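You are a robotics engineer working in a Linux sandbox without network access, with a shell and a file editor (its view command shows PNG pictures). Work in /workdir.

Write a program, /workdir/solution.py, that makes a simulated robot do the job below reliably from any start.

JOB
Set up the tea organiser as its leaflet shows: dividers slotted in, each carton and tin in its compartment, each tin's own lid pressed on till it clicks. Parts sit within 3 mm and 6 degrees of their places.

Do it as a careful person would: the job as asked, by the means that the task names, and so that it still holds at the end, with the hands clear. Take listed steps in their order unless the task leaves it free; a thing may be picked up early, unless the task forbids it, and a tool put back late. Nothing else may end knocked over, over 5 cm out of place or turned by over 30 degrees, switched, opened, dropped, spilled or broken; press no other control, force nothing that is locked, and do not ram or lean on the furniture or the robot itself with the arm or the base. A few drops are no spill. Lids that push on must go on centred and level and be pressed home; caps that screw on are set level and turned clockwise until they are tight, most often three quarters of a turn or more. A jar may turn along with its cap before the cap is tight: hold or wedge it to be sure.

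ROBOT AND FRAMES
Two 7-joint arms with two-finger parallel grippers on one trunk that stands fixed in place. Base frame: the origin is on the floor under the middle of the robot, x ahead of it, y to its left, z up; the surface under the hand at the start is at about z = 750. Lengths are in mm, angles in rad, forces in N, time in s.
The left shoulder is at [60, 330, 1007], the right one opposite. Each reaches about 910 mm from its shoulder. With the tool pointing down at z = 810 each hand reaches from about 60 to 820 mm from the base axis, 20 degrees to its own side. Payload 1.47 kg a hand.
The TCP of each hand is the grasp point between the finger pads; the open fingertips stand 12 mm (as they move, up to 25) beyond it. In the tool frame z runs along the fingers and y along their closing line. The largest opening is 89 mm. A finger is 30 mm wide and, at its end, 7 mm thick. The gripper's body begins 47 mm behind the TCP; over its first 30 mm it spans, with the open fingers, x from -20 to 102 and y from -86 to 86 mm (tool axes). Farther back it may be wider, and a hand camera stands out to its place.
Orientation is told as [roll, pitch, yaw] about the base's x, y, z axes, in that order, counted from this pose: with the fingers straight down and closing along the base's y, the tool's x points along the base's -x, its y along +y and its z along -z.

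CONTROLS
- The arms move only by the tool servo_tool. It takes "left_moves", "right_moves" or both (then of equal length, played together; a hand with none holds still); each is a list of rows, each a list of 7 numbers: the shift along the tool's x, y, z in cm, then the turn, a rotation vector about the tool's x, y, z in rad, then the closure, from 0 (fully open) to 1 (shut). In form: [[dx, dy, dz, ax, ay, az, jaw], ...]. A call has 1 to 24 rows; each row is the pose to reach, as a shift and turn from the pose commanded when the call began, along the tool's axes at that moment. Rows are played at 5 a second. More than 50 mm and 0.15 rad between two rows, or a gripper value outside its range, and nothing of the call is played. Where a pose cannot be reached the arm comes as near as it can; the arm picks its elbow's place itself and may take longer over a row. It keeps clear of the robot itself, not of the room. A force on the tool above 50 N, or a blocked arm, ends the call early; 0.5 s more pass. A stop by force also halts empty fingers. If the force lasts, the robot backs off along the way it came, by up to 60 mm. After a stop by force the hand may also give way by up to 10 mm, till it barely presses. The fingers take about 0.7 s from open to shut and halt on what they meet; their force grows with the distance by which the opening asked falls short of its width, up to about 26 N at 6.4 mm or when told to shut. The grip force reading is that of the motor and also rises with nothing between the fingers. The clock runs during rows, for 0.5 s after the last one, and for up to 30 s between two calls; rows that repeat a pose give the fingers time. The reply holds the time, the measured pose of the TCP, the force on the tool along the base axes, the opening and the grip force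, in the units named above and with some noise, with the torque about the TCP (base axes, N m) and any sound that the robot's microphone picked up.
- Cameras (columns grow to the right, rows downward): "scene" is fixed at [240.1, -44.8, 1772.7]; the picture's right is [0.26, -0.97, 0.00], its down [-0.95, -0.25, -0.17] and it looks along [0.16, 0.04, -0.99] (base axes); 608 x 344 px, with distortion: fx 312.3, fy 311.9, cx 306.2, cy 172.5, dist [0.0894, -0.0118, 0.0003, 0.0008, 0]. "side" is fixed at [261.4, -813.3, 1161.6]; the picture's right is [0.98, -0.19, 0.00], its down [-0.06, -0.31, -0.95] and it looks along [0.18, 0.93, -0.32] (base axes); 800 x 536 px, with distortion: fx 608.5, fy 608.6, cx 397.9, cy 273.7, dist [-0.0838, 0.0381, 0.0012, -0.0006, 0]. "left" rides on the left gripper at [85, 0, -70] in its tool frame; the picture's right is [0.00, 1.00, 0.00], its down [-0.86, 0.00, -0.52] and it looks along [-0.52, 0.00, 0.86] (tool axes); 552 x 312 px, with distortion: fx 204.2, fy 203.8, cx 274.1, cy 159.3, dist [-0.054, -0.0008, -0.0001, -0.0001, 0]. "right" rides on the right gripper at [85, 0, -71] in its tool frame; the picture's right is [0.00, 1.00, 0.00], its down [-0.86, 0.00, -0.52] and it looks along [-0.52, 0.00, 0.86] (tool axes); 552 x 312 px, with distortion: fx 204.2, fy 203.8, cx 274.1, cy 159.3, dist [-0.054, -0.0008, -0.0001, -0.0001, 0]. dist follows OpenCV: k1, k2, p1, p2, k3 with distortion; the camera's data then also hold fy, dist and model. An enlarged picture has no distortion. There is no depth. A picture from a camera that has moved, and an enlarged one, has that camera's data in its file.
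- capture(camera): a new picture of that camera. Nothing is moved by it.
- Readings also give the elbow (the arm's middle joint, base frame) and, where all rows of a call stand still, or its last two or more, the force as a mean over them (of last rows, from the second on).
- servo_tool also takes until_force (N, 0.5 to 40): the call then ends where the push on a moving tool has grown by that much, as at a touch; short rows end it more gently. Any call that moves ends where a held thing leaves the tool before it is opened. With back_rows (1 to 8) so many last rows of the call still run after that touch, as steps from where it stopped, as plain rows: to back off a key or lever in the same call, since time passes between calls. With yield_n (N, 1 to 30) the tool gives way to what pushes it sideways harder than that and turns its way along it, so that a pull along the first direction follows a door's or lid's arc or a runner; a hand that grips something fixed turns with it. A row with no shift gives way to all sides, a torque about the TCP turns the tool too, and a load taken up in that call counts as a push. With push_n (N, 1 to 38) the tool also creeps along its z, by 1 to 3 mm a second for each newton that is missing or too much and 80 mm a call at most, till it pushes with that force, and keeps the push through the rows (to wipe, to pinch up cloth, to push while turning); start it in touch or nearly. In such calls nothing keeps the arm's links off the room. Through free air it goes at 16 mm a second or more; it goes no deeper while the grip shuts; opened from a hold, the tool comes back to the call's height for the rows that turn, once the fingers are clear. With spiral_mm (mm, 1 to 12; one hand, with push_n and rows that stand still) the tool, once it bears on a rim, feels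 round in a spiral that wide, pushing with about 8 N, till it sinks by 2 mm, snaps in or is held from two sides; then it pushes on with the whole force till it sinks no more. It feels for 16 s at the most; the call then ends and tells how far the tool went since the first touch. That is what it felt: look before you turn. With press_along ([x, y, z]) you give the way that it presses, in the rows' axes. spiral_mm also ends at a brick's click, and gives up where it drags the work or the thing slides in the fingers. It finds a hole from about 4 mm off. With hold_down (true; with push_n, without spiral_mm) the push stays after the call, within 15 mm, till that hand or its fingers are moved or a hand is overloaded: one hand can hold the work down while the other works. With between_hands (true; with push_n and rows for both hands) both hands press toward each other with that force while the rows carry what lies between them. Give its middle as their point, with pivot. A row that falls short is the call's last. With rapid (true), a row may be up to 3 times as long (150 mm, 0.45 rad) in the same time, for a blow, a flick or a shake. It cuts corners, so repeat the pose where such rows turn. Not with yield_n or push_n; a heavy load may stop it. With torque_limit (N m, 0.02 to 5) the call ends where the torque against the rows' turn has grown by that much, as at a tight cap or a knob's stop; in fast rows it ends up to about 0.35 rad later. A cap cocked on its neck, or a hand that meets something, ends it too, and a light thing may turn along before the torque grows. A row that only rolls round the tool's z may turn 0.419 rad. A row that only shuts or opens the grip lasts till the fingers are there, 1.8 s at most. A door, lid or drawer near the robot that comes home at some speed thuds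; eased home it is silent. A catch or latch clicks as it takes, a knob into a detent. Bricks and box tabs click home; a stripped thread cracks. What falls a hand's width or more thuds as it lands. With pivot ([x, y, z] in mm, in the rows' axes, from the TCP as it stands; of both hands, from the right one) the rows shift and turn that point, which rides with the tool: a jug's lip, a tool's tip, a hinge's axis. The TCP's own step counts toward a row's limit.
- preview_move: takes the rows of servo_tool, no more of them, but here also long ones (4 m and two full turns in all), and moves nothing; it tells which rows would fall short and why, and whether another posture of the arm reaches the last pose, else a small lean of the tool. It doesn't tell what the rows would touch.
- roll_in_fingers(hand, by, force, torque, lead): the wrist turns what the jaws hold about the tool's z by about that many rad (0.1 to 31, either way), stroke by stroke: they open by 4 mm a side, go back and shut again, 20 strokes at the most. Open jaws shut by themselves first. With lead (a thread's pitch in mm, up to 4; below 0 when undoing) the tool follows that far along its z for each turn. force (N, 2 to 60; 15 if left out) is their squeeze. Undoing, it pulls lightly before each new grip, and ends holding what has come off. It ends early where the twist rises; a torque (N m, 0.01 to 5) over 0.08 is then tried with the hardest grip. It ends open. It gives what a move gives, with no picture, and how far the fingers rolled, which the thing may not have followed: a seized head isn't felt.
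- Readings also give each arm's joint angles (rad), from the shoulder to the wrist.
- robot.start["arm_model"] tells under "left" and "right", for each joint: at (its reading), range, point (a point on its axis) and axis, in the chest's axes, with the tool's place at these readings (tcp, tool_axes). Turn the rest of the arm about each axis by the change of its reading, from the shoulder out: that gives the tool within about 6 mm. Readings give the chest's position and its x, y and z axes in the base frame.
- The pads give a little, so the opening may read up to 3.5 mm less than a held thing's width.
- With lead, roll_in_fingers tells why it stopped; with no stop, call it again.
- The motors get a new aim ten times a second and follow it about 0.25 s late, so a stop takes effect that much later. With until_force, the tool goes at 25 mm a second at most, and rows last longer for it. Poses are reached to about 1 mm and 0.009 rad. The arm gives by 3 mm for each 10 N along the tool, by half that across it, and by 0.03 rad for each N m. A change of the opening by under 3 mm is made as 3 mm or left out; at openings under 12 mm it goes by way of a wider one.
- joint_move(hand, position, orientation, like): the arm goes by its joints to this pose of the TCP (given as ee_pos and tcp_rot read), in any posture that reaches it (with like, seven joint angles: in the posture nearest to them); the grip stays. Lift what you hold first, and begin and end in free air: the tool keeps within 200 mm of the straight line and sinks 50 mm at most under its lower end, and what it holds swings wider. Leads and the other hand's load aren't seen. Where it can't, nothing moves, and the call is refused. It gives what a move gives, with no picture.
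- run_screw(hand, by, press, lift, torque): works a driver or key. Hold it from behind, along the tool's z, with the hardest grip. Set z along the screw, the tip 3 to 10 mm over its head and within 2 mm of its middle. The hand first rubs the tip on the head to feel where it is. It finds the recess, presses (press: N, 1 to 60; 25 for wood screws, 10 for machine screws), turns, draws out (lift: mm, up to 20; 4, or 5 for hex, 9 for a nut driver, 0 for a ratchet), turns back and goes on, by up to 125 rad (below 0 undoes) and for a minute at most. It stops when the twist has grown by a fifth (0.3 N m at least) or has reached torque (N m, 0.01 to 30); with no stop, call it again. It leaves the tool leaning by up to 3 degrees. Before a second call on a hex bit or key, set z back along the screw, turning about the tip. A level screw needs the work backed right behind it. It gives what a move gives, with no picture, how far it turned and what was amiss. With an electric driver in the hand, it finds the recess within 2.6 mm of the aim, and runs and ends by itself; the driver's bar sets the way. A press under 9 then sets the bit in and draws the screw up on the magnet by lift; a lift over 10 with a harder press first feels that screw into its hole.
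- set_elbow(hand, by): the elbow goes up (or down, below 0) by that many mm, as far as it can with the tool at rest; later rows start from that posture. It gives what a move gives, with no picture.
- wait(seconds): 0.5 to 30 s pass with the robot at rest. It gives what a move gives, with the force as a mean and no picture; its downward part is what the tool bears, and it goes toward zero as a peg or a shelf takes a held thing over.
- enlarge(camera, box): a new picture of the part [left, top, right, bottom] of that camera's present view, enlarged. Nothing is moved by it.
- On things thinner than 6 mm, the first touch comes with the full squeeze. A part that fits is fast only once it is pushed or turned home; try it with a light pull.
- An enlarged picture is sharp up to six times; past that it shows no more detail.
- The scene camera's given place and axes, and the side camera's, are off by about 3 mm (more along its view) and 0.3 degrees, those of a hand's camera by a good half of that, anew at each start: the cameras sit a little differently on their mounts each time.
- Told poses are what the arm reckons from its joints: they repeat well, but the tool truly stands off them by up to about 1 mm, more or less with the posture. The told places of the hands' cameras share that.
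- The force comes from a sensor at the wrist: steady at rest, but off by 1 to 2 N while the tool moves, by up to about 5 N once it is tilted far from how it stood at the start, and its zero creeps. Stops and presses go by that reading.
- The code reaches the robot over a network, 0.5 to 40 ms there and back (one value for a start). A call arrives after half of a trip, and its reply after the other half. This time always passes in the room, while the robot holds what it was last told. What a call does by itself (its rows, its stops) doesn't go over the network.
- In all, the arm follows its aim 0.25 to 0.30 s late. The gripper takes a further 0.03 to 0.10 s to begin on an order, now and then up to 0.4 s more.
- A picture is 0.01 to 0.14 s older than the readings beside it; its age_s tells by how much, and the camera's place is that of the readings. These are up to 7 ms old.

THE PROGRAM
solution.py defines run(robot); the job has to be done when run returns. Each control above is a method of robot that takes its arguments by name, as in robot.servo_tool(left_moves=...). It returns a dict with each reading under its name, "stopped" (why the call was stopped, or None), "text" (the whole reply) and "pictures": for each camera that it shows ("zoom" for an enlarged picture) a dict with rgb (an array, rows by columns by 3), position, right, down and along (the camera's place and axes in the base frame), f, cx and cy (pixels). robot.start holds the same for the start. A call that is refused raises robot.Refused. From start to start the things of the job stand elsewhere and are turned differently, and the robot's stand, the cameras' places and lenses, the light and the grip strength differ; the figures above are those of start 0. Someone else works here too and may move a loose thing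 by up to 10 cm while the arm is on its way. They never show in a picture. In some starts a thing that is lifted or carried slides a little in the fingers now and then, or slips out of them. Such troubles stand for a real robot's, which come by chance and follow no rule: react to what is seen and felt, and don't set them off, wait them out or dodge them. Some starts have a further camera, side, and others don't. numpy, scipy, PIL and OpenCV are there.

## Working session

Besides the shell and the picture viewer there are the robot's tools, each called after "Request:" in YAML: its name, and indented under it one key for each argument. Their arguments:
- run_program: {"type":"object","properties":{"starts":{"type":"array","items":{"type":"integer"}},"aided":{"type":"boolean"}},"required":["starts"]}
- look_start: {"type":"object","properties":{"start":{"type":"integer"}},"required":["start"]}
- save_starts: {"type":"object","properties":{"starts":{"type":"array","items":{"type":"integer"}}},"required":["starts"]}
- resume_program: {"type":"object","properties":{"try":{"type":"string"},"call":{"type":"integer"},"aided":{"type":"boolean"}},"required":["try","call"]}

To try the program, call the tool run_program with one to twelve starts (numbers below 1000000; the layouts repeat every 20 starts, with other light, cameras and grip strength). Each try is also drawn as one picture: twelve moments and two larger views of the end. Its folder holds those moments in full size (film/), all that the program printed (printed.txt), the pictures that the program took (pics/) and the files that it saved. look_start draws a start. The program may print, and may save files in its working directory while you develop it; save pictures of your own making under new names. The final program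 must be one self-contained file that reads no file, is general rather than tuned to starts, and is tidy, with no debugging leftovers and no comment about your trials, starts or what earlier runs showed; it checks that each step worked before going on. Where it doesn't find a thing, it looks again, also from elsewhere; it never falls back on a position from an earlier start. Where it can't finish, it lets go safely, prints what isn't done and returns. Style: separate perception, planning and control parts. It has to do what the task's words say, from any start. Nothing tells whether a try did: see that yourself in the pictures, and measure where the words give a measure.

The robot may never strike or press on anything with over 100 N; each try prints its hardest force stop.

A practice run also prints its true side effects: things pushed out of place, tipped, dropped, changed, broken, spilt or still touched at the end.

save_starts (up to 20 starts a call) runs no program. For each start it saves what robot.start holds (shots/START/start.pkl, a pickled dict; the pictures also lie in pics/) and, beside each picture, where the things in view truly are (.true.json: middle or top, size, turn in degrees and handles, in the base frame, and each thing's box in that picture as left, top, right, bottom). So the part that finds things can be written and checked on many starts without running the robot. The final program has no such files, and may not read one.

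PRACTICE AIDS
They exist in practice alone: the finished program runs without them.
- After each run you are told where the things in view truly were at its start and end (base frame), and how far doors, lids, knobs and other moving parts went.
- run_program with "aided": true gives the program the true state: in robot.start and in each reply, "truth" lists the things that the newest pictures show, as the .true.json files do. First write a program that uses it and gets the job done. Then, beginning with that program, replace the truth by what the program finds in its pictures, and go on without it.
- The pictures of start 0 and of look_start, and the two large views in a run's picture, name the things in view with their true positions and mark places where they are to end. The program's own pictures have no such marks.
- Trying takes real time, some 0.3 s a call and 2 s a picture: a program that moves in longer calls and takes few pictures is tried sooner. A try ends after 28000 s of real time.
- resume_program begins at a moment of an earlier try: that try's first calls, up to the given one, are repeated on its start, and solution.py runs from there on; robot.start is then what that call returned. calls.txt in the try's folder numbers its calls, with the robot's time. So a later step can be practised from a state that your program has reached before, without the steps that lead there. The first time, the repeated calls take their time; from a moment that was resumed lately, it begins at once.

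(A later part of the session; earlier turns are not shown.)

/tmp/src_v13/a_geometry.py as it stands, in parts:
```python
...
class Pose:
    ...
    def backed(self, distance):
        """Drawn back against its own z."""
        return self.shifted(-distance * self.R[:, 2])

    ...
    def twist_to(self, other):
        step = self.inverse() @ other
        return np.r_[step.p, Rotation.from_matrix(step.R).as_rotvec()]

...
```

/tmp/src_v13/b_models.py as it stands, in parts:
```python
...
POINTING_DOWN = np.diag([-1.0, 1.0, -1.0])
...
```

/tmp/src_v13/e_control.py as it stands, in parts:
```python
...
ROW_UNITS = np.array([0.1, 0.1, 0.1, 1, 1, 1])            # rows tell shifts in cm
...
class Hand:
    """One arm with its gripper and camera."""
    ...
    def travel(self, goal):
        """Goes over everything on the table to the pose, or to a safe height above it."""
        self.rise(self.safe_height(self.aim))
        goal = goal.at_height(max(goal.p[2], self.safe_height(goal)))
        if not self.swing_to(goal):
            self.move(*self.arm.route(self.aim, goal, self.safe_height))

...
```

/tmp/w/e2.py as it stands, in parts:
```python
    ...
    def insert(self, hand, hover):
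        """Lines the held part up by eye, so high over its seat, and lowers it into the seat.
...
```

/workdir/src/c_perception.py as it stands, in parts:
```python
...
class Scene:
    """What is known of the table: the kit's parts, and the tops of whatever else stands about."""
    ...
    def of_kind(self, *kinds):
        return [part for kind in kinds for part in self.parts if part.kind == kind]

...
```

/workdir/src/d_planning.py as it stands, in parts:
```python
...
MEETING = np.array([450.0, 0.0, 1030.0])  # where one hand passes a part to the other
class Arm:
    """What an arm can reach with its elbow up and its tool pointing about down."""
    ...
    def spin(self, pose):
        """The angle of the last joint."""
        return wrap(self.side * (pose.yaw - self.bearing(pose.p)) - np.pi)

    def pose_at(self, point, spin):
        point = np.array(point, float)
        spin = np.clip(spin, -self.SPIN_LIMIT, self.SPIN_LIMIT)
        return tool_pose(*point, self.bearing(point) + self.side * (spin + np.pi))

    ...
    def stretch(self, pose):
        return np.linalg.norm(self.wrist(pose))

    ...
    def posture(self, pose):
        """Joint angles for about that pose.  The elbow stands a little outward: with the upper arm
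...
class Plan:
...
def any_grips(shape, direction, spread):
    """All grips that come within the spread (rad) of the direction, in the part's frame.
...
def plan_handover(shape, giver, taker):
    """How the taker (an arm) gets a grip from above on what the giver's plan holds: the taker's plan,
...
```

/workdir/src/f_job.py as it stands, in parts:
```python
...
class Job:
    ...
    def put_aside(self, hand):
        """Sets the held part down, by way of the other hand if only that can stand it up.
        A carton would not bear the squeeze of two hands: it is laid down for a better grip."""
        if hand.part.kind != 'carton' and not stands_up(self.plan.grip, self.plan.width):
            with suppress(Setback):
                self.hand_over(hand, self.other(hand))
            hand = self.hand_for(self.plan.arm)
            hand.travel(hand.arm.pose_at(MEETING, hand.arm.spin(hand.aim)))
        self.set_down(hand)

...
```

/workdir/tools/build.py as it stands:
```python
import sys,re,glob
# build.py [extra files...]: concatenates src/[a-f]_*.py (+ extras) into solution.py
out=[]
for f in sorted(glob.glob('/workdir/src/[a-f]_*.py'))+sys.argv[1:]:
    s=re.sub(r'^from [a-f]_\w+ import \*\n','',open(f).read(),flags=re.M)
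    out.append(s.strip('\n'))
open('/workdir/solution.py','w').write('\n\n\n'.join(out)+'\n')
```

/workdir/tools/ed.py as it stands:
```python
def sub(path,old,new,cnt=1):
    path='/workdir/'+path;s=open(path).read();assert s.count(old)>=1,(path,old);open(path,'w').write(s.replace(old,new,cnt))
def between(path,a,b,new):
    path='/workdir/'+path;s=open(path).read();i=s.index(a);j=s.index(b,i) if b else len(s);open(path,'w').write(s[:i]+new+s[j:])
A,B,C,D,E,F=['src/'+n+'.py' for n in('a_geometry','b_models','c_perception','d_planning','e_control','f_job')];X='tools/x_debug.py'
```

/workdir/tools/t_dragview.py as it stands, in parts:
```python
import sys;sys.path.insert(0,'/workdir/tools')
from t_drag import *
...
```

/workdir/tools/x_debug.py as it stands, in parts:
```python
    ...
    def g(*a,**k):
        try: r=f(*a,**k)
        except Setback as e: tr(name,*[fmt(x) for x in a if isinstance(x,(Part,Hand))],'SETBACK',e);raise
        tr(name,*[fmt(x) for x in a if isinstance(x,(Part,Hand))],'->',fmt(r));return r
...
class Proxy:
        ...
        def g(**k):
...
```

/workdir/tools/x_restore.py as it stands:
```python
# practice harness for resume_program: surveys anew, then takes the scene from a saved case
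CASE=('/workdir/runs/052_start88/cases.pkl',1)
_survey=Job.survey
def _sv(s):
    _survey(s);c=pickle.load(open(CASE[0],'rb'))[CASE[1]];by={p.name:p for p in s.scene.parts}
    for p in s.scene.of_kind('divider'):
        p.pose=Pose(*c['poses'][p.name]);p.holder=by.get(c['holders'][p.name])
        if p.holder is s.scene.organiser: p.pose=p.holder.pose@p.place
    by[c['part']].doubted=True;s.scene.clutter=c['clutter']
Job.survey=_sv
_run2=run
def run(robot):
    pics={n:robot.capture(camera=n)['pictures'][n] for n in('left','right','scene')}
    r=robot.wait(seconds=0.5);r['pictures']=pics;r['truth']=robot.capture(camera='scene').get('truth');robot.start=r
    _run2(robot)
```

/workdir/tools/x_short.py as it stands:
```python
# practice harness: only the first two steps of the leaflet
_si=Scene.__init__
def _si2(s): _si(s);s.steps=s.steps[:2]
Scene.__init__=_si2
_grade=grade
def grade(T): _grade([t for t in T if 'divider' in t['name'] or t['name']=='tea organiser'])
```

```bash
cd /workdir; grep -n " 44[0-3]\.[0-9] s" runs/054_start88/calls.txt; for r in 039_start58 052_start91 039_start61; do echo $r; grep -B4 -A3 "hand_over.*SETBACK" runs/$r/trace.txt | cut -c1-200 | head -18; done
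cat > /tmp/x_probe2.py <<'E'
def run(robot):
    r=robot.wait(seconds=0.5);r['pictures']={'right':robot.capture(camera='right')['pictures']['right']};robot.start=r
    h=Hand(robot,'right');print(r['right_joint angles'],h.pose.p)
    S=Scene();part=S.of_kind('divider')[0]
    grip=[g for _,g,w in any_grips(part.shape,np.array([0,1.,0]),0.05) if abs(g.p[0])<1 and abs(g.yaw)<0.1 and w>30][-1]
    plan=Plan(h.arm,grip,36.,2.3);tp,offers=plan_handover(part.shape,plan,Arm(1))
    for o in offers:
        pose=(o@grip).backed(90);print(pose.p.round(1),pose.R.round(2).tolist(),'yaw',pose.yaw,'spin',h.arm.spin(pose),np.round(h.arm.posture(pose),2),'stretch',h.arm.stretch(pose))
    pose=(offers[0]@grip).backed(90);ang=Rotation.from_matrix(pose.R @ POINTING_DOWN).as_euler('xyz')
    print(robot.preview_move(right_moves=[[*map(float,h.pose.twist_to(pose)*ROW_UNITS),1.0]])['text'][:600])
    for like in (h.arm.posture(pose),None):
        try:
            r=robot.joint_move(hand='right',position=pose.p.tolist(),orientation=ang.tolist(),**({'like':like} if like else {}));print('ok',like,r['right_joint angles']);break
        except robot.Refused as e: print('refused',like,e)
E
python3 tools/build.py /tmp/x_probe2.py
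```

```text
204:204 440.9 s servo_tool
205:205 441.7 s joint_move
206:206 442.8 s joint_move
039_start58
502 t798 take left red lidNone -> None
502 t798 rescue red lidNone -> None
502 t798 plan_handover -> plan R w55 gap 10.0 grip(0.0 0.0 23.9|-90.0 t180.0) dir[ 0. -0. -1.] 
503 t800    s l 13  [414.5, 115.4, 894.7] [0.007, 0.072, 0.621] w 0.0 F [-0.4, -0.2, 0.1] [0.02, -0.09, 0.0] q [-1.3  0.3  1.8 -1.8]  stopped in row 9 (left hand): the held thing left the tool; the co
503 t800 hand_over left right SETBACK it slipped out of the fingers
504 t802    s l 5  [414.3, 115.8, 952.4] [0.007, 0.072, 0.621] w 0.0 F [-0.2, -0.1, 0.3] [0.0, -0.05, 0.0] q [-1.4  0.4  2.  -1.7]   
504 t802 put_aside left SETBACK it slipped out of the fingers
504 t802 MOVE FAILED red lid it slipped out of the fingers
052_start91
194 t350 plan_handover -> plan L w5 gap 10.0 grip(40.0 0.0 29.1|180.0 t180.0) dir[ 0.  0. -1.] 
195 t353    s r 12  [429.1, 56.6, 949.7] [0.002, -0.002, -1.688] w 35.9 F [-0.1, -0.2, -0.4] [0.03, -0.01, 0.01] q [-0.   0.4  0.9 -0.4]   
196 t355    s l 2  [340.0, 469.7, 1059.6] [0.0, 0.004, -0.576] w 24.4 F [0.1, 0.0, 0.0] [0.01, 0.02, -0.01] q [-0.4 -0.6 -0.   2.1]   
197 t358    j r 0  [450.3, -49.5, 1062.8] [0.682, -0.009, -0.171] w 0.0 F [1.3, -1.9, 1.7] [0.01, 0.12, 0.11] q [-1.4  0.7  2.1 -2.2]  stopped (right hand): the held thing left the tool; the commanded
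197 t358 hand_over right left SETBACK it slipped out of the fingers
198 t358    j l 0  [340.2, 469.6, 1059.5] [0.0, 0.004, -0.576] w 24.4 F [0.0, 0.1, -0.3] [-0.01, 0.02, -0.01] q [-0.4 -0.6 -0.   2.1]   
199 t360    j r 0  [449.4, -0.0, 1030.2] [0.002, 0.003, -0.089] w 0.0 F [0.1, 0.3, -0.3] [-0.03, 0.02, 0.01] q [-0.4  0.3  1.3 -2.1]   
199 t360 put_aside right SETBACK it slipped out of the fingers
039_start61
465 t789    misfit [-0.52 -0.32  0.    5.29 -2.32  5.  ]
466 t791    s r 1 {'until_force': 4.0} [450.2, -33.0, 1030.6] [-1.567, 0.998, -3.14] w 75.3 F [-1.2, -0.3, 0.1] [0.0, 0.02, -0.18] q [-1.3  1.   1.7 -1.7]  stopped in row 1 (right hand): the force on 
467 t792    s r 2  [450.0, -59.1, 1029.4] [-1.569, 0.988, -3.138] w 75.3 F [-1.1, -0.3, 0.0] [0.0, 0.02, -0.19] q [-1.4  0.9  1.7 -1.7]   
468 t794    s r 3  [449.9, -109.0, 1029.4] [-1.569, 0.988, -3.138] w 75.3 F [-0.8, -0.2, -0.2] [0.04, 0.02, -0.13] q [-1.5  0.9  1.7 -1.6]   
468 t794 hand_over left right SETBACK the fingers did not get to it
469 t797    j r 0  [339.7, -470.3, 1059.9] [0.004, -0.002, -2.548] w 75.3 F [-0.8, -0.4, 0.0] [0.06, -0.13, -0.01] q [-0.1 -0.6 -0.2 -0.9]   
470 t801    j l 0  [450.4, -0.3, 1029.4] [-0.003, 0.003, -1.579] w 52.9 F [0.0, -0.2, -1.2] [0.0, -0.03, 0.02] q [-0.4  0.3  1.2  2.5]   
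470 t801 plan_set_down red lidNone -> (446.0 148.0 760.6|-90.0 t180.0)
--
560 t1037    s r 2  [455.3, -22.5, 1032.5] [1.41, 0.82, -0.058] w 17.9 F [-2.4, -11.0, 0.9] [-0.05, -0.46, -0.35] q [-1.2  1.3  1.7 -2.4]   
561 t1039    s r 2  [452.4, -17.6, 1031.8] [1.41, 0.839, -0.051] w 75.3 F [-1.4, -0.4, 0.6] [-0.08, -0.02, -0.24] q [-1.2  1.3  1.7 -2.4]   
562 t1040    s r 2  [454.0, -58.0, 1036.7] [1.41, 0.84, -0.052] w 75.3 F [-1.5, -0.3, 0.4] [-0.05, -0.01, -0.25] q [-1.3  1.3  1.7 -2.4]   
563 t1041    s r 3  [458.1, -107.4, 1042.4] [1.41, 0.84, -0.052] w 75.3 F [-1.5, -0.2, 0.3] [-0.05, -0.02, -0.24] q [-1.4  1.3  1.7 -2.4]   
563 t1041 hand_over left right SETBACK the fingers did not close on it
564 t1045    j r 0  [340.0, -470.1, 1059.9] [0.002, 0.0, -2.379] w 75.3 F [-1.2, -0.3, 0.5] [0.07, -0.17, 0.01] q [-0.1 -0.6 -0.3 -1.1]   
565 t1048    j l 0  [450.1, 0.1, 1029.6] [-0.002, 0.002, 1.55] w 54.0 F [0.1, -0.5, -1.0] [0.05, -0.01, 0.0] q [-0.4  0.3  1.2 -0.7]   
565 t1048 plan_set_down red lidNone -> (446.0 144.8 767.8|90.0 t165.0)
```

Request:
resume_program:
  try: "054_start88"
  call: 204

```text
start 88: the program ran to its end; ended at 449 s after 4 calls; force stops 0; side effects: none; picture: runs/055_start88/film.png
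truly, at the start (base frame, mm): tea organiser middle [448.0, 51.0, 771.0], turned -89.0 degrees; long divider middle [329.0, 63.0, 772.0], turned -87.0 degrees; short divider middle [259.0, 60.0, 772.0], turned -87.0 degrees; short divider middle [294.0, 61.0, 772.0], turned -87.0 degrees; red tea tin middle [666.0, -169.0, 783.0], turned -76.0 degrees; green tea tin middle [325.0, -89.0, 783.0], turned -174.0 degrees; blue tea tin middle [455.0, -115.0, 783.0], turned -17.0 degrees; sugar carton middle [439.0, 215.0, 794.0], turned -91.0 degrees; stirrer carton middle [330.0, 232.0, 806.0], turned -144.0 degrees; sweetener carton middle [241.0, 268.0, 784.0], turned -3.0 degrees; red tin lid middle [576.0, 215.0, 755.0], turned -13.0 degrees; green tin lid middle [573.0, -122.0, 755.0], turned 61.0 degrees; blue tin lid middle [594.0, 10.0, 755.0], turned 171.0 degrees; medium paper cup middle [453.0, 365.0, 789.0], turned -70.0 degrees; large paper cup middle [293.0, 390.0, 796.0], turned -43.0 degrees; pizza square middle [545.0, -306.0, 769.0], turned -86.0 degrees
truly, at the end (base frame, mm): tea organiser middle [448.0, 51.0, 771.0], turned -90.0 degrees; long divider middle [352.0, 70.0, 752.0], turned -85.0 degrees; short divider middle [218.0, 58.0, 772.0], turned -86.0 degrees; short divider middle [251.0, 61.0, 772.0], turned -86.0 degrees; red tea tin middle [666.0, -169.0, 783.0], turned -76.0 degrees; green tea tin middle [325.0, -89.0, 783.0], turned -174.0 degrees; blue tea tin middle [455.0, -115.0, 783.0], turned -17.0 degrees; sugar carton middle [439.0, 215.0, 794.0], turned -91.0 degrees; stirrer carton middle [330.0, 232.0, 806.0], turned -144.0 degrees; sweetener carton middle [241.0, 268.0, 784.0], turned -3.0 degrees; red tin lid middle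 [576.0, 215.0, 755.0], turned -13.0 degrees; green tin lid middle [573.0, -122.0, 755.0], turned 61.0 degrees; blue tin lid middle [594.0, 10.0, 755.0], turned 171.0 degrees; large paper cup middle [293.0, 390.0, 796.0], turned -43.0 degrees; medium paper cup middle [413.0, 460.0, 789.0], turned -43.0 degrees; small paper cup middle [288.0, 510.0, 780.0], turned -43.0 degrees
truly, parts that move: pizza box right front ear turns from 90 (shut) to 0 (open) degrees: -0 at the start, -0 to -0 on the way, -0 at the end
[-0.099, 0.173, 1.108, 2.016, -0.18, 1.056, 2.642] [340.   67.8 942.1]
[ 449.4  -80.1 1110.1] [[-1.0, -0.0, 0.0], [0.0, 0.71, 0.71], [-0.01, 0.71, -0.71]] yaw 0.00707077320450635 spin -2.5781829215909844 [-1.56  0.47  2.13  1.9  -0.3   1.2  -2.58] stretch 428.3131742064987
[ 418.3  -80.1 1103.6] [[-0.92, -0.28, 0.28], [0.0, 0.71, 0.71], [-0.4, 0.65, -0.65]] yaw 0.3769853434601716 spin -2.909570156910859 [-1.94  0.71  2.55  1.9  -0.3   1.2  -2.91] stretch 344.1942213600826
[ 480.7  -80.1 1104. ] [[-0.92, 0.27, -0.27], [0.0, 0.71, 0.71], [0.38, 0.65, -0.65]] yaw -0.3656750565863653 spin -2.239928763831479 [-0.83  0.41  1.37  1.9  -0.3   1.2  -2.24] stretch 496.32442204365765
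every row is in reach
ok [-1.5627076683788714, 0.47282320232867087, 2.1331881735821865, 1.9, -0.3, 1.2, -2.5781829215909844] [-1.459, 0.824, 2.08, 2.175, -0.099, 0.918, -2.499]
```

```bash
cd /workdir; cat > /tmp/e3.py <<'E'
import sys;sys.path.insert(0,'/workdir/tools')
from ed import *
sub(F,'hand.travel(hand.arm.pose_at(MEETING, hand.arm.spin(hand.aim)))','hand.travel(hand.arm.pose_at(MEETING, 0.0))')
E
python3 /tmp/e3.py; python3 tools/build.py tools/x_debug.py tools/x_restore.py tools/x_short.py
```

```text
(no output)
```

Request:
resume_program:
  try: "052_start88"
  call: 91
  aided: true

```text
start 88: the program ran to its end; ended at 735 s after 314 calls; force stops 0; side effects: none; picture: runs/056_start88/film.png
truly, at the start (base frame, mm): tea organiser middle [448.0, 51.0, 771.0], turned -89.0 degrees; long divider middle [329.0, 63.0, 772.0], turned -87.0 degrees; short divider middle [259.0, 60.0, 772.0], turned -87.0 degrees; short divider middle [294.0, 61.0, 772.0], turned -87.0 degrees; red tea tin middle [666.0, -169.0, 783.0], turned -76.0 degrees; green tea tin middle [325.0, -89.0, 783.0], turned -174.0 degrees; blue tea tin middle [455.0, -115.0, 783.0], turned -17.0 degrees; sugar carton middle [439.0, 215.0, 794.0], turned -91.0 degrees; stirrer carton middle [330.0, 232.0, 806.0], turned -144.0 degrees; sweetener carton middle [241.0, 268.0, 784.0], turned -3.0 degrees; red tin lid middle [576.0, 215.0, 755.0], turned -13.0 degrees; green tin lid middle [573.0, -122.0, 755.0], turned 61.0 degrees; blue tin lid middle [594.0, 10.0, 755.0], turned 171.0 degrees; medium paper cup middle [453.0, 365.0, 789.0], turned -70.0 degrees; large paper cup middle [293.0, 390.0, 796.0], turned -43.0 degrees; pizza square middle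 [545.0, -306.0, 769.0], turned -86.0 degrees
truly, at the end (base frame, mm): tea organiser middle [449.0, 51.0, 771.0], turned -89.0 degrees; long divider middle [449.0, 51.0, 774.0], turned 91.0 degrees; short divider middle [449.0, 19.0, 774.0], turned 1.0 degrees; short divider middle [448.0, 84.0, 774.0], turned -179.0 degrees; red tea tin middle [666.0, -169.0, 783.0], turned -76.0 degrees; green tea tin middle [325.0, -89.0, 783.0], turned -174.0 degrees; blue tea tin middle [455.0, -115.0, 783.0], turned -17.0 degrees; sugar carton middle [439.0, 215.0, 794.0], turned -91.0 degrees; stirrer carton middle [330.0, 232.0, 806.0], turned -144.0 degrees; sweetener carton middle [241.0, 268.0, 784.0], turned -3.0 degrees; red tin lid middle [576.0, 215.0, 755.0], turned -13.0 degrees; green tin lid middle [573.0, -122.0, 755.0], turned 61.0 degrees; blue tin lid middle [594.0, 10.0, 755.0], turned 171.0 degrees; large paper cup middle [293.0, 390.0, 796.0], turned -43.0 degrees; medium paper cup middle [413.0, 460.0, 789.0], turned -43.0 degrees; small paper cup middle [288.0, 510.0, 780.0], turned -43.0 degrees
truly, parts that move: pizza box right front ear turns from 90 (shut) to 0 (open) degrees: -0 at the start, -0 to -0 on the way, -0 at the end
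GRADE n 3 worst 0.8 mm 0 deg
109 t435 long divider it slipped out of the fingers
204 t605 left short divider the fingers did not get to it
calls 308 setbacks 2 real 357
```

```bash
cd /workdir; ls runs | tail -5; awk '$1>=100 && $1<=215' runs/056_start88/trace.txt | grep -v "^[0-9]* t[0-9]*    " | cut -c1-200 | head -90
```

```text
052_start92
053_start88
054_start88
055_start88
056_start88
107 t431 lift_free right -> True
107 t431 take right long dividerNone -> None
107 t431 rescue long dividerNone -> None
107 t431 plan_handover -> plan L w5 gap 10.0 grip(-40.0 0.0 29.1|-0.0 t180.0) dir[ 0.  0. -1.] 
108 t434 hand_over right left SETBACK it slipped out of the fingers
109 t435 put_aside right SETBACK it slipped out of the fingers
109 t435 MOVE FAILED long divider it slipped out of the fingers
110 t436 let_go right -> None
117 t0 look_around right -> 
117 t0 sight organiser(448.9 50.9 750.0|-89.4 t0.0) -> True
117 t0 REFIND long divider(319.0 86.1 752.5|52.4 t90.0) True in None 7s err [-0.1 -0.   0.5] true [337.0, 84.0, 752.0] -97.0 90
117 t0 find stand(251.3 58.5 750.0|97.1 t0.0) -> True
117 t0 look_for long divider(319.0 86.1 752.5|52.4 t90.0) -> None
117 t0 plan_rescue long divider(319.0 86.1 752.5|52.4 t90.0) -> plan R w36 gap 2.3 grip(0.0 -23.3 18.0|-0.0 t90.0) dir[0. 1. 0.]
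118 t455 reach_for long divider(319.0 86.1 752.5|52.4 t90.0) -> right
129 t473 lift_free right -> True
129 t473 take right long dividerNone -> None
129 t473 rescue long dividerNone -> None
129 t473 plan_handover -> plan L w5 gap 10.0 grip(-40.0 0.0 29.1|-0.0 t180.0) dir[ 0.  0. -1.] 
139 t496 hand_over right left -> None
141 t504 plan_set_down long dividerNone -> (574.0 113.4 779.1|120.0 t180.0)
146 t519 let_go left -> None
146 t519 set_down left -> None
146 t519 put_aside right -> None
153 t0 look_around left -> 
153 t0 sight organiser(448.8 51.0 750.0|-89.1 t0.0) -> True
153 t0 REFIND long divider(554.9 146.8 750.0|-59.9 t0.0) True in None 8s err [-0.1 -0.2  0. ] true [555.0, 147.0, 768.0] 120.0 0
153 t0 sight sugar carton(438.5 214.7 750.0|-0.2 t0.0) -> True
153 t0 sight red lid(576.1 214.9 750.0|0.0 t0.0) -> True
153 t0 look_for long divider(554.9 146.8 750.0|-59.9 t0.0) -> None
153 t0 plan_move long divider(554.9 146.8 750.0|-59.9 t0.0) -> plan L w5 gap 5.0 grip(-10.5 0.0 43.1|-0.0 t180.0) dir[ 0.  0. -1.]
154 t538 reach_for long divider(554.9 146.8 750.0|-59.9 t0.0) -> left
155 t0 sight long divider(555.0 146.9 750.0|-59.9 t0.0) -> True
155 t0 watch left long divider(555.0 146.9 750.0|-59.9 t0.0) -> 
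158 t0 sight long divider(555.0 146.5 750.0|-59.9 t0.0) -> True
158 t0 watch left long divider(555.0 146.5 750.0|-59.9 t0.0) -> 
167 t555 lift_free left -> True
167 t555 take left long dividerNone -> None
170 t0 locate_held -> fit(447.9 51.9 811.9|-88.7 t0.3) s1.00 n65
171 t0 sight organiser(448.4 51.3 750.0|-89.2 t0.0) -> True
174 t0 locate_held -> fit(448.3 51.1 794.8|-89.3 t0.2) s1.00 n65
174 t0 bring_over left -> None
175 t0 sight organiser(448.5 51.3 750.0|-89.3 t0.0) -> True
180 t572 put left -> 0.20
181 t573 move_to_seat left long divider(448.5 51.3 756.0|-89.3 t0.0) -> None
184 t0 sight organiser(448.5 52.1 750.0|-89.2 t0.0) -> True
185 t0 sight long divider(448.5 52.1 756.0|-89.2 t0.0) -> True
185 t0 check left long divider(448.5 52.1 756.0|-89.2 t0.0) -> None
185 t0 CHECK long divider divider seen [0. 0.] true [0. 0.] doubt False
185 t0 bring_home long divider(448.5 52.1 756.0|-89.2 t0.0) -> None
192 t0 look_around left -> 
192 t0 sight organiser(448.9 51.6 750.0|-89.2 t0.0) -> True
192 t0 sight long divider(448.9 51.6 756.0|-89.2 t0.0) -> True
192 t0 inspect -> None
192 t0 plan_move left short divider(252.9 58.8 754.0|97.2 t0.0) -> plan L w5 gap 4.5 grip(22.0 0.0 43.1|-0.0 t180.0) dir[ 0.  0. -1.]
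193 t590 reach_for left short divider(252.9 58.8 754.0|97.2 t0.0) -> left
194 t0 sight left short divider(251.4 58.6 754.0|97.0 t0.0) -> True
194 t0 watch left left short divider(251.4 58.6 754.0|97.0 t0.0) -> 
197 t0 sight left short divider(251.5 58.5 754.0|97.1 t0.0) -> True
197 t0 watch left left short divider(251.5 58.5 754.0|97.1 t0.0) -> 
204 t605 take left left short divider(251.5 58.5 754.0|97.1 t0.0) SETBACK the fingers did not get to it
204 t605 move_to_seat left left short divider(251.5 58.5 754.0|97.1 t0.0) SETBACK the fingers did not get to it
204 t605 bring_home left short divider(251.5 58.5 754.0|97.1 t0.0) SETBACK the fingers did not get to it
204 t605 MOVE FAILED left short divider the fingers did not get to it
212 t0 look_around left -> 
212 t0 find stand(250.9 58.6 750.0|97.1 t0.0) -> True
212 t0 REFIND stand(250.9 58.6 750.0|97.1 t0.0) True in None 1s err [-0.1  0.6  0.5] true [251.0, 58.0, 757.0] -83.0 0
212 t0 sight left short divider(246.3 58.2 754.0|97.2 t0.0) -> True
212 t0 REFIND left short divider(246.3 58.2 754.0|97.2 t0.0) True in stand 1s err [-2.7  0.2  0. ] true [249.0, 58.0, 772.0] -83.0 9
212 t0 find stand(250.9 58.6 750.0|97.1 t0.0) -> True
212 t0 look_for left short divider(246.3 58.2 754.0|97.2 t0.0) -> None
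212 t0 plan_move left short divider(246.3 58.2 754.0|97.2 t0.0) -> plan L w5 gap 4.5 grip(-22.0 0.0 43.1|180.0 t180.0) dir[ 0.  0. -1.]
213 t619 reach_for left short divider(246.3 58.2 754.0|97.2 t0.0) -> left
214 t0 sight left short divider(245.7 58.3 754.0|97.0 t0.0) -> True
214 t0 watch left left short divider(245.7 58.3 754.0|97.0 t0.0) -> 
```

```bash
cd /workdir; sed -i "s#^CASE=.*#CASE=('/workdir/runs/052_start89/cases.pkl',4)#" tools/x_restore.py; python3 tools/build.py tools/x_debug.py tools/x_restore.py tools/x_short.py
```

```text
(no output)
```

Request:
resume_program:
  try: "052_start89"
  call: 221
  aided: true

```text
start 89: the program ran to its end; ended at 809 s after 232 calls; force stops 0; side effects: none; picture: runs/057_start89/film.png
truly, at the start (base frame, mm): tea organiser middle [453.0, -50.0, 771.0], turned -90.0 degrees; long divider middle [326.0, -33.0, 772.0], turned -81.0 degrees; short divider middle [257.0, -44.0, 772.0], turned -81.0 degrees; short divider middle [292.0, -39.0, 772.0], turned -81.0 degrees; red tea tin middle [374.0, -227.0, 783.0], turned -176.0 degrees; green tea tin middle [283.0, -243.0, 783.0], turned 164.0 degrees; blue tea tin middle [466.0, -216.0, 783.0], turned -145.0 degrees; sugar carton middle [464.0, 158.0, 794.0], turned 28.0 degrees; stirrer carton middle [305.0, 120.0, 806.0], turned -156.0 degrees; sweetener carton middle [613.0, 136.0, 784.0], turned 135.0 degrees; red tin lid middle [580.0, -86.0, 755.0], turned -60.0 degrees; green tin lid middle [573.0, -302.0, 755.0], turned -84.0 degrees; blue tin lid middle [599.0, -186.0, 755.0], turned 16.0 degrees; large paper cup middle [293.0, 290.0, 796.0], turned -43.0 degrees; divider stand middle [292.0, -39.0, 757.0], turned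 -81.0 degrees; medium paper cup middle [453.0, 265.0, 789.0], turned -70.0 degrees
truly, at the end (base frame, mm): tea organiser middle [454.0, -50.0, 771.0], turned -90.0 degrees; long divider middle [454.0, -50.0, 774.0], turned 90.0 degrees; short divider middle [454.0, -82.0, 774.0], turned -180.0 degrees; short divider middle [454.0, -18.0, 774.0], turned 0.0 degrees; red tea tin middle [374.0, -227.0, 783.0], turned -176.0 degrees; green tea tin middle [283.0, -243.0, 783.0], turned 164.0 degrees; blue tea tin middle [466.0, -216.0, 783.0], turned -145.0 degrees; sugar carton middle [464.0, 158.0, 794.0], turned 28.0 degrees; stirrer carton middle [305.0, 120.0, 806.0], turned -156.0 degrees; sweetener carton middle [613.0, 136.0, 784.0], turned 135.0 degrees; red tin lid middle [580.0, -86.0, 755.0], turned -60.0 degrees; green tin lid middle [573.0, -302.0, 755.0], turned -84.0 degrees; blue tin lid middle [599.0, -186.0, 755.0], turned 16.0 degrees; small paper cup middle [288.0, 410.0, 780.0], turned -43.0 degrees; medium paper cup middle [413.0, 360.0, 789.0], turned -43.0 degrees; large paper cup middle [293.0, 545.0, 783.0], turned 47.0 degrees
GRADE n 3 worst 0.5 mm 0 deg

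calls 226 setbacks 0 real 241
```

```bash
cd /workdir; rm -rf /tmp/src_v14; cp -r src /tmp/src_v14; python3 tools/build.py; awk 'length>110{print FILENAME": "FNR}' solution.py; cat src/a_geometry.py src/b_models.py
```

```text
"""Sets up the tea organiser as its leaflet shows.

Order of work: long divider, short dividers, cartons, tins, lids.  Lengths are in mm, angles in
rad, forces in N.  The file has these parts: geometry, models, perception, planning, control, job.
"""
from collections import Counter
from contextlib import suppress
from dataclasses import dataclass
from functools import cached_property
from itertools import islice, product

import cv2
import numpy as np
from scipy import ndimage
from scipy.spatial import ConvexHull
from scipy.spatial.transform import Rotation
from scipy.stats import siegelslopes

# ======================================================================================
# Geometry
# ======================================================================================

UP = np.array([0.0, 0.0, 1.0])


def turn(rotvec):
    return Rotation.from_rotvec(rotvec).as_matrix()


def wrap(angle, period=2 * np.pi):
    return (angle + period / 2) % period - period / 2


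class Pose:
    """A rigid frame: origin p and axes R (as columns)."""

    def __init__(self, p=(0, 0, 0), R=np.eye(3)):
        self.p, self.R = np.array(p, float), np.array(R, float)

    @staticmethod
    def level(x, y, z, yaw=0.0):
        return Pose((x, y, z), turn(UP * yaw))

    def __matmul__(self, other):
        if isinstance(other, Pose):
            return Pose(self.p + self.R @ other.p, self.R @ other.R)
        return np.asarray(other, float) @ self.R.T + self.p

    def inverse(self):
        return Pose(-self.R.T @ self.p, self.R.T)

    def shifted(self, by):
        return Pose(self.p + by, self.R)

    def at_height(self, z):
        return Pose((*self.p[:2], z), self.R)

    def backed(self, distance):
        """Drawn back against its own z."""
        return self.shifted(-distance * self.R[:, 2])

    def levelled(self, z):
        return Pose.level(*self.p[:2], z, self.yaw)

    def nudged(self, twist):
        """Shifted and turned along its own axes."""
        return self @ Pose(twist[:3], turn(twist[3:]))

    def twist_to(self, other):
        step = self.inverse() @ other
        return np.r_[step.p, Rotation.from_matrix(step.R).as_rotvec()]

    @property
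    def yaw(self):
        return np.arctan2(-self.R[0, 1], self.R[1, 1])

    @property
    def tilt(self):
        return np.arccos(min(1.0, abs(self.R[2, 2])))


class Solid:
    """A convex body, the meet of the half spaces normal . x < offset."""

    def __init__(self, normals, offsets):
        self.normals, self.offsets = np.array(normals, float), np.array(offsets, float)

    @staticmethod
    def box(low, high):
        return Solid(np.vstack([np.eye(3), -np.eye(3)]), np.r_[high, np.negative(low)])

    @staticmethod
    def cylinder(radius, bottom, top):
        return Solid(np.vstack([circle(1, 0, 32), UP, -UP]), np.r_[[radius] * 32, top, -bottom])

    def placed(self, pose, margin=0.0):
        normals = self.normals @ pose.R.T
        return Solid(normals, self.offsets + normals @ pose.p + margin)

    def distance(self, points):
        return (points @ self.normals.T - self.offsets).max(axis=-1)

    def entry(self, eye, points):
        """Where the sight lines from the eye (0) to the points (1) enter the body; inf if they do not."""
        start = self.normals @ eye - self.offsets
        rate = points @ self.normals.T - self.offsets - start
        crossing = -start / np.where(rate == 0, 1e-9, rate)
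        enter = np.where(rate < 0, crossing, 0).max(axis=-1)
        leave = np.where(rate >= 0, crossing, 1).min(axis=-1)
        return np.where(enter < leave, enter, np.inf)


def first_hit(solids, eye, points):
    """Where the sight lines from the eye (0) to the points (1) meet the first solid; 1 if none."""
    nearest = np.ones(points.shape[:-1])
    for solid in solids:
        nearest = np.minimum(nearest, solid.entry(eye, points))
    return nearest


def unit(vectors):
    return vectors / (np.linalg.norm(vectors, axis=-1, keepdims=True) + 1e-9)


def axes_from(first, second):
    """Right-angled axes: one along the first vector, the next toward the second."""
    third = unit(np.cross(first, second))
    return np.column_stack([unit(first), np.cross(third, unit(first)), third])


def circle(radius, z, count):
    angles = np.arange(count) * 2 * np.pi / count
    return np.c_[radius * np.cos(angles), radius * np.sin(angles), np.full(count, z)]


def line_edge(a, b, spacing=5.0):
    """Samples of a straight edge, as rows of point and tangent, keeping off its two ends."""
    a, b = np.array(a, float), np.array(b, float)
    length = np.linalg.norm(b - a)
    count = max(1, int(length / spacing))
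    points = a + np.outer((np.arange(count) + 0.5) / count, b - a)
    return np.c_[points, np.tile((b - a) / length, (count, 1))]


def loop_edge(corners, spacing=5.0):
    pairs = zip(corners, np.roll(corners, -1, axis=0))
    return np.vstack([line_edge(a, b, spacing) for a, b in pairs])


def rectangle(half_x, half_y, z):
    return np.array([(half_x, half_y, z), (-half_x, half_y, z),
                     (-half_x, -half_y, z), (half_x, -half_y, z)], float)


def circle_edge(radius, z, count=48):
    return np.c_[circle(radius, z, count), np.cross(UP, circle(1, 0, count))]


def box_edges(half_x, half_y, height, spacing=5.0):
    foot, top = rectangle(half_x, half_y, 0), rectangle(half_x, half_y, height)
    uprights = [line_edge(a, b, spacing) for a, b in zip(foot, top)]
    return np.vstack([loop_edge(foot, spacing), loop_edge(top, spacing), *uprights])


def grid(*axes):
    return np.stack(np.meshgrid(*axes, indexing='ij'), axis=-1)
from a_geometry import *
# ======================================================================================
# Models: the kit, the leaflet's plan and the hand
# ======================================================================================

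TABLE = 750.0
FLOOR, RIM = 6.0, 42.0        # heights of the organiser's floor and rim
PITCH = 65.0                  # from one compartment to the next
STAND_FLOOR, STAND_PITCH = 4.0, 35.0
DIVIDER_TOP = 4.82            # how wide a divider's top looks, between its rounded edges
NOTCH = 7.0                   # how wide a divider's notch looks
LID_SEAT = 59.0               # height of a lid's lower edge on its tin
LEAFLET_SLOPE = 2.0           # the leaflet's board leans back at least so far: rise over run
LABEL_SPAN = 1.15             # a tin's label reaches so far to either side of the tin's front


@dataclass(eq=False)
class Shape:
    """A part's form.  Its origin is the middle of its underside, z is up, -y is its front."""
    kind: str
    size: tuple
    solids: list
    edges: np.ndarray
    symmetry: float           # the least turn that leaves the form as it was; 0 if it is round
    barrel: tuple = None      # radius, bottom and top of a tin's round wall
    marks: np.ndarray = None  # rows of two points and a normal: unlike spots that tell up from down
    top_run: float = None     # of a divider: from one end to where its top breaks off past the middle

    @property
    def middle(self):
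        return UP * self.size[2] / 2

    def outline(self, eye):
        """The edges that a picture taken from the eye (in the part's frame) can show."""
        if self.barrel is None:
            return self.edges
        radius, bottom, top = self.barrel
        spread = np.arccos(radius / max(np.hypot(*eye[:2]), radius))
        sides = []
        for angle in np.arctan2(eye[1], eye[0]) + np.array([-spread, spread]):
            x, y = radius * np.cos(angle), radius * np.sin(angle)
            sides.append(line_edge((x, y, bottom), (x, y, top), 3.0))
        return np.vstack([self.edges, *sides])

    @cached_property
    def points(self):
        """Points all over the part: on its edges, its tops and its outer walls."""
        spans = (np.linspace(-size / 2, size / 2, int(size / 5) + 2) for size in self.size[:2])
        spots, hull = grid(*spans, [0.0]).reshape(-1, 3), self.skin(6.0)[0]
        points = [self.edges[:, :3]]
        for solid in self.solids:
            top = spots + UP * solid.offsets[solid.normals[:, 2].argmax()]
            points += [top[solid.distance(top) < 0.1], hull[solid.distance(hull) < 1.5]]
        return np.vstack(points)

    def skin(self, spacing):
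        """Points all over the part's hull, and their normals scaled by the area that each stands for."""
        size = np.array(self.size)
        counts = np.maximum(np.round(size / spacing), 1)
        points, normals = [], []
        for axis, side in product(range(3), (-1, 1)):
            spans = [(np.arange(count) + 0.5) / count - 0.5 for count in counts]
            spans[axis] = [side / 2]
            face = grid(*spans).reshape(-1, 3) * size
            points.append(face)
            area = size.prod() / size[axis] / len(face)
            normals.append(np.tile(side * area * np.eye(3)[axis], (len(face), 1)))
        points, normals = np.vstack(points), np.vstack(normals)
        if not self.symmetry:
            outward = unit(points[:, :2])
            points[:, :2] = outward * abs(points[:, :2]).max(axis=1, keepdims=True)
            normals[:, :2] = outward * abs(normals[:, :2]).max(axis=1, keepdims=True)
        return points + self.middle, normals

    def corners(self, margin=0.0):
        length, width, height = self.size
        return np.vstack([rectangle(length / 2 + margin, width / 2 + margin, z) for z in (0, height)])


def marks_around(first, second, normal, count):
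    """Marks given for the part's front, repeated at count places around it."""
    rows = np.stack(np.broadcast_arrays(first, second, normal), axis=-2).reshape(-1, 3, 3)
    return np.vstack([rows @ turn(UP * 2 * np.pi * k / count).T for k in range(count)])


def organiser_shape():
    outer, inner, half_groove, depth = np.array([103, 70.5]), np.array([95, 62.5]), 3.1, 3.7
    solids = [Solid.box((*-outer, 0), (*outer, FLOOR))]
    edges = [box_edges(*outer, RIM)]
    for quarter in range(4):
        wall = Pose.level(0, 0, 0, quarter * np.pi / 2)
        face, half = np.roll(inner, quarter)
        solids.append(Solid.box((face, -half - 8, 0), (face + 8, half + 8, RIM)).placed(wall))
        grooves = [-PITCH / 2, PITCH / 2] if quarter % 2 else [0.0]
        stops = [-half, *(g + side * half_groove for g in grooves for side in (-1, 1)), half]
        lines = [((face, a, RIM), (face, b, RIM)) for a, b in zip(stops[::2], stops[1::2])]
        for y in stops[1:-1]:
            lines += [((face, y, RIM), (face + depth, y, RIM)), ((face, y, 18), (face, y, RIM))]
        edges += [line_edge(wall @ a, wall @ b) for a, b in lines]
    return Shape('organiser', (*2 * outer, RIM), solids, np.vstack(edges), np.pi)


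def block_shape(kind, length, width, height):
    solid = Solid.box((-length / 2, -width / 2, 0), (length / 2, width / 2, height))
    edges = box_edges(length / 2, width / 2, height, 4.0)
    return Shape(kind, (length, width, height), [solid], edges, np.pi / (2 if length == width else 1))


def stand_shape():
    shape = block_shape('stand', 160.0, 96.0, 15.0)
    stops = [-48.0, *(k * STAND_PITCH + side * 3.3 for k in (-1, 0, 1) for side in (-1, 1)), 48.0]
    shape.solids = [Solid.box((-80, -48, 0), (80, 48, STAND_FLOOR)),
                    *(Solid.box((-80, a, 0), (80, b, 15)) for a, b in zip(stops[::2], stops[1::2]))]
    return shape


def carton_shape(height):
    """The lettering near a carton's top tells its top from its bottom."""
    shape = block_shape('carton', 52.0, 52.0, height)
    letters = grid(np.arange(-20, 19, 1.5), [-26], np.array([0.81, 0.83, 0.85]) * height)
    shape.marks = marks_around(letters, letters + (1.8, 0, 0), (0, -1, 0), 4)
    return shape


def squeezed(shape, direction, width):
    """A carton as it is between fingers that close along the direction."""
    size = list(shape.size)
    size[int(np.argmax(np.abs(direction)))] = width
    return block_shape(shape.kind, *size)


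def divider_shape(length, notches, notch_heights, top_run):
    shape = block_shape('divider', length, 5.0, 36.0)
    shape.top_run = top_run
    ends = [line_edge((x, -1.8, 36), (x, 1.8, 36), 0.7) for x in (-length / 2, length / 2)]
    shape.edges = np.vstack([shape.edges, *ends])
    gaps = grid(notches, [-2.5], notch_heights)
    shape.marks = marks_around(gaps, gaps + (8, 0, 0), (0, -1, 0), 2)
    return shape


def tin_shape():
    solids = [Solid.cylinder(26.0, 0, 58.5), Solid.cylinder(24.8, 58.5, 65.0)]
    rings = ((26.0, 0), (26.0, 58.5), (24.85, 64.9), (23.9, 66.0), (22.3, 66.0))
    edges = np.vstack([circle_edge(*ring) for ring in rings])
    return Shape('tin', (52.0, 52.0, 66.0), solids, edges, 0.0, (26.0, 0, 58.5))


def lid_shape():
    edges = np.vstack([circle_edge(*ring) for ring in ((27.0, 0.3), (26.25, 9.4), (24.9, 11.2))])
    hollow = marks_around((0, -24.5, 3), (0, -15, 9.5), (0, 0.5, -0.85), 24)
    return Shape('lid', (55.0, 55.0, 11.0), [Solid.cylinder(26.2, 0, 9.6)], edges, 0.0, None, hollow)


def closed_tin_shape():
    tin, lid, seat = tin_shape(), lid_shape(), Pose(UP * LID_SEAT)
    solids = [tin.solids[0], lid.solids[0].placed(seat)]
    edges = np.vstack([circle_edge(26.0, 0), lid.edges + np.r_[seat.p, 0, 0, 0]])
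    return Shape('closed tin', (55.0, 55.0, 70.0), solids, edges, 0.0, tin.barrel)


@dataclass(eq=False)
class Part:
    name: str
    shape: Shape
    colour: str
    home: 'Part' = None       # the part that the leaflet puts it in or on
    place: Pose = None        # where, in that part's frame
    holder: 'Part' = None     # the part that it now sits in or on, if any
    pose: Pose = None         # where it was last seen, in the base frame; None while it is held
    doubted: bool = False     # whether it has to be looked for
    label_read: bool = False  # of a tin: whether its pose tells where its label faces
    hemmed_in: bool = False   # whether its neighbours leave no room to set it straight

    @property
    def kind(self):
        return self.shape.kind

    @property
    def label_unknown(self):
        return self.shape.barrel is not None and not self.label_read

    @property
    def upright(self):
        return self.pose.R[2, 2] > np.cos(0.07)

    def at_home(self, shift, angle):
        """Whether it is upright and within the shift and the angle of its place."""
        twist = (self.home.pose @ self.place).twist_to(self.pose)
        turned = wrap(twist[5], self.shape.symmetry) if self.shape.symmetry else twist[5] * self.label_read
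        return self.upright and np.linalg.norm(twist[:3]) < shift and abs(turned) < angle

    @property
    def done(self):
        if self.kind == 'lid':
            return self.home.kind == 'closed tin'
        limits = (2.7, 0.09) if self.hemmed_in else (2.0, 0.07)
        return not (self.doubted or self.label_unknown) and self.holder is self.home and self.at_home(*limits)

    def solids(self, margin=0.0):
        return [solid.placed(self.pose, margin) for solid in self.shape.solids]


def leaflet_steps(organiser):
    """The leaflet's steps, each a list of parts.  The tins' row is the one by the name plate."""
    def cell(column, row, yaw=0.0):
        return Pose.level(column * PITCH, row * PITCH / 2, FLOOR, yaw)

    long_shape = divider_shape(196.0, [-PITCH / 2, PITCH / 2], [24, 27, 30, 33], (196 + PITCH - NOTCH) / 2)
    short_shape = divider_shape(131.0, [0], [3, 6, 9, 12], 131.0)
    long = [Part('long divider', long_shape, 'pine', organiser, cell(0, 0))]
    short = [Part(f'{name} short divider', short_shape, 'pine', organiser, cell(column, 0, np.pi / 2))
             for name, column in (('left', -0.5), ('right', 0.5))]
    fillings = ('sweetener', 'yellow', 68.0, 1), ('sugar', 'white', 88.0, -1), ('stirrer', 'black', 112.0, 0)
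    cartons = [Part(f'{name} carton', carton_shape(height), colour, organiser, cell(column, 1))
               for name, colour, height, column in fillings]
    tins = [Part(f'{colour} tin', tin_shape(), colour, organiser, cell(column, -1))
            for colour, column in (('green', 0), ('red', -1), ('blue', 1))]
    lids = [Part(f'{tin.colour} lid', lid_shape(), tin.colour, tin, Pose(UP * LID_SEAT)) for tin in tins]
    return [long, short, cartons, tins, lids]


FULL_OPENING = 89.0
POINTING_DOWN = np.diag([-1.0, 1.0, -1.0])


def tool_pose(x, y, z, yaw):
    """The tool pointing down.  At yaw 0 its camera is on the robot's side."""
    return Pose((x, y, z), turn(UP * yaw) @ POINTING_DOWN)


def fingertip(opening):
    """How far the fingertips stand beyond the TCP: the fingers swing on 55 mm links."""
    return np.sqrt(55.0 ** 2 - (opening / 2 - 9.0) ** 2) - 29.5


def hand_boxes(opening, camera=True, fingers=True):
    """The hand's bulk as boxes (low and high corner) in the tool frame."""
    pad, tip = opening / 2, fingertip(opening)
    boxes = [((-21, -52, -83), (28, 52, -47)), ((-56, -52, -200), (38, 52, -82))]
    if camera:
        boxes += [((73, -16, -100), (111, 16, -65)), ((38, -8, -135), (75, 8, -85))]
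    finger = [((-15.7, pad, tip - 40), (15.7, pad + 7, tip)),
              ((-8, pad, tip - 40), (8, pad + 13.5, tip - 9.5)),
              ((-14, pad - 4, -50), (14, pad + 17.5, tip - 39))]
    finger += [((-8, 0, -82), (8, pad + 25.5 + 8 * k, tip - 44 - 7.5 * k)) for k in range(4)]
    for (x0, y0, z0), (x1, y1, z1) in finger * fingers:
        boxes += [((x0, y0, z0), (x1, y1, z1)), ((x0, -y1, z0), (x1, -y0, z1))]
    return np.array(boxes, float)


def hand_points(opening):
    """Points all through the hand, in the tool frame."""
    blocks = [grid(*(np.linspace(low, high, int((high - low) / 9) + 2) for low, high in box.T))
              for box in hand_boxes(opening)]
    return np.vstack([block.reshape(-1, 3) for block in blocks])
```

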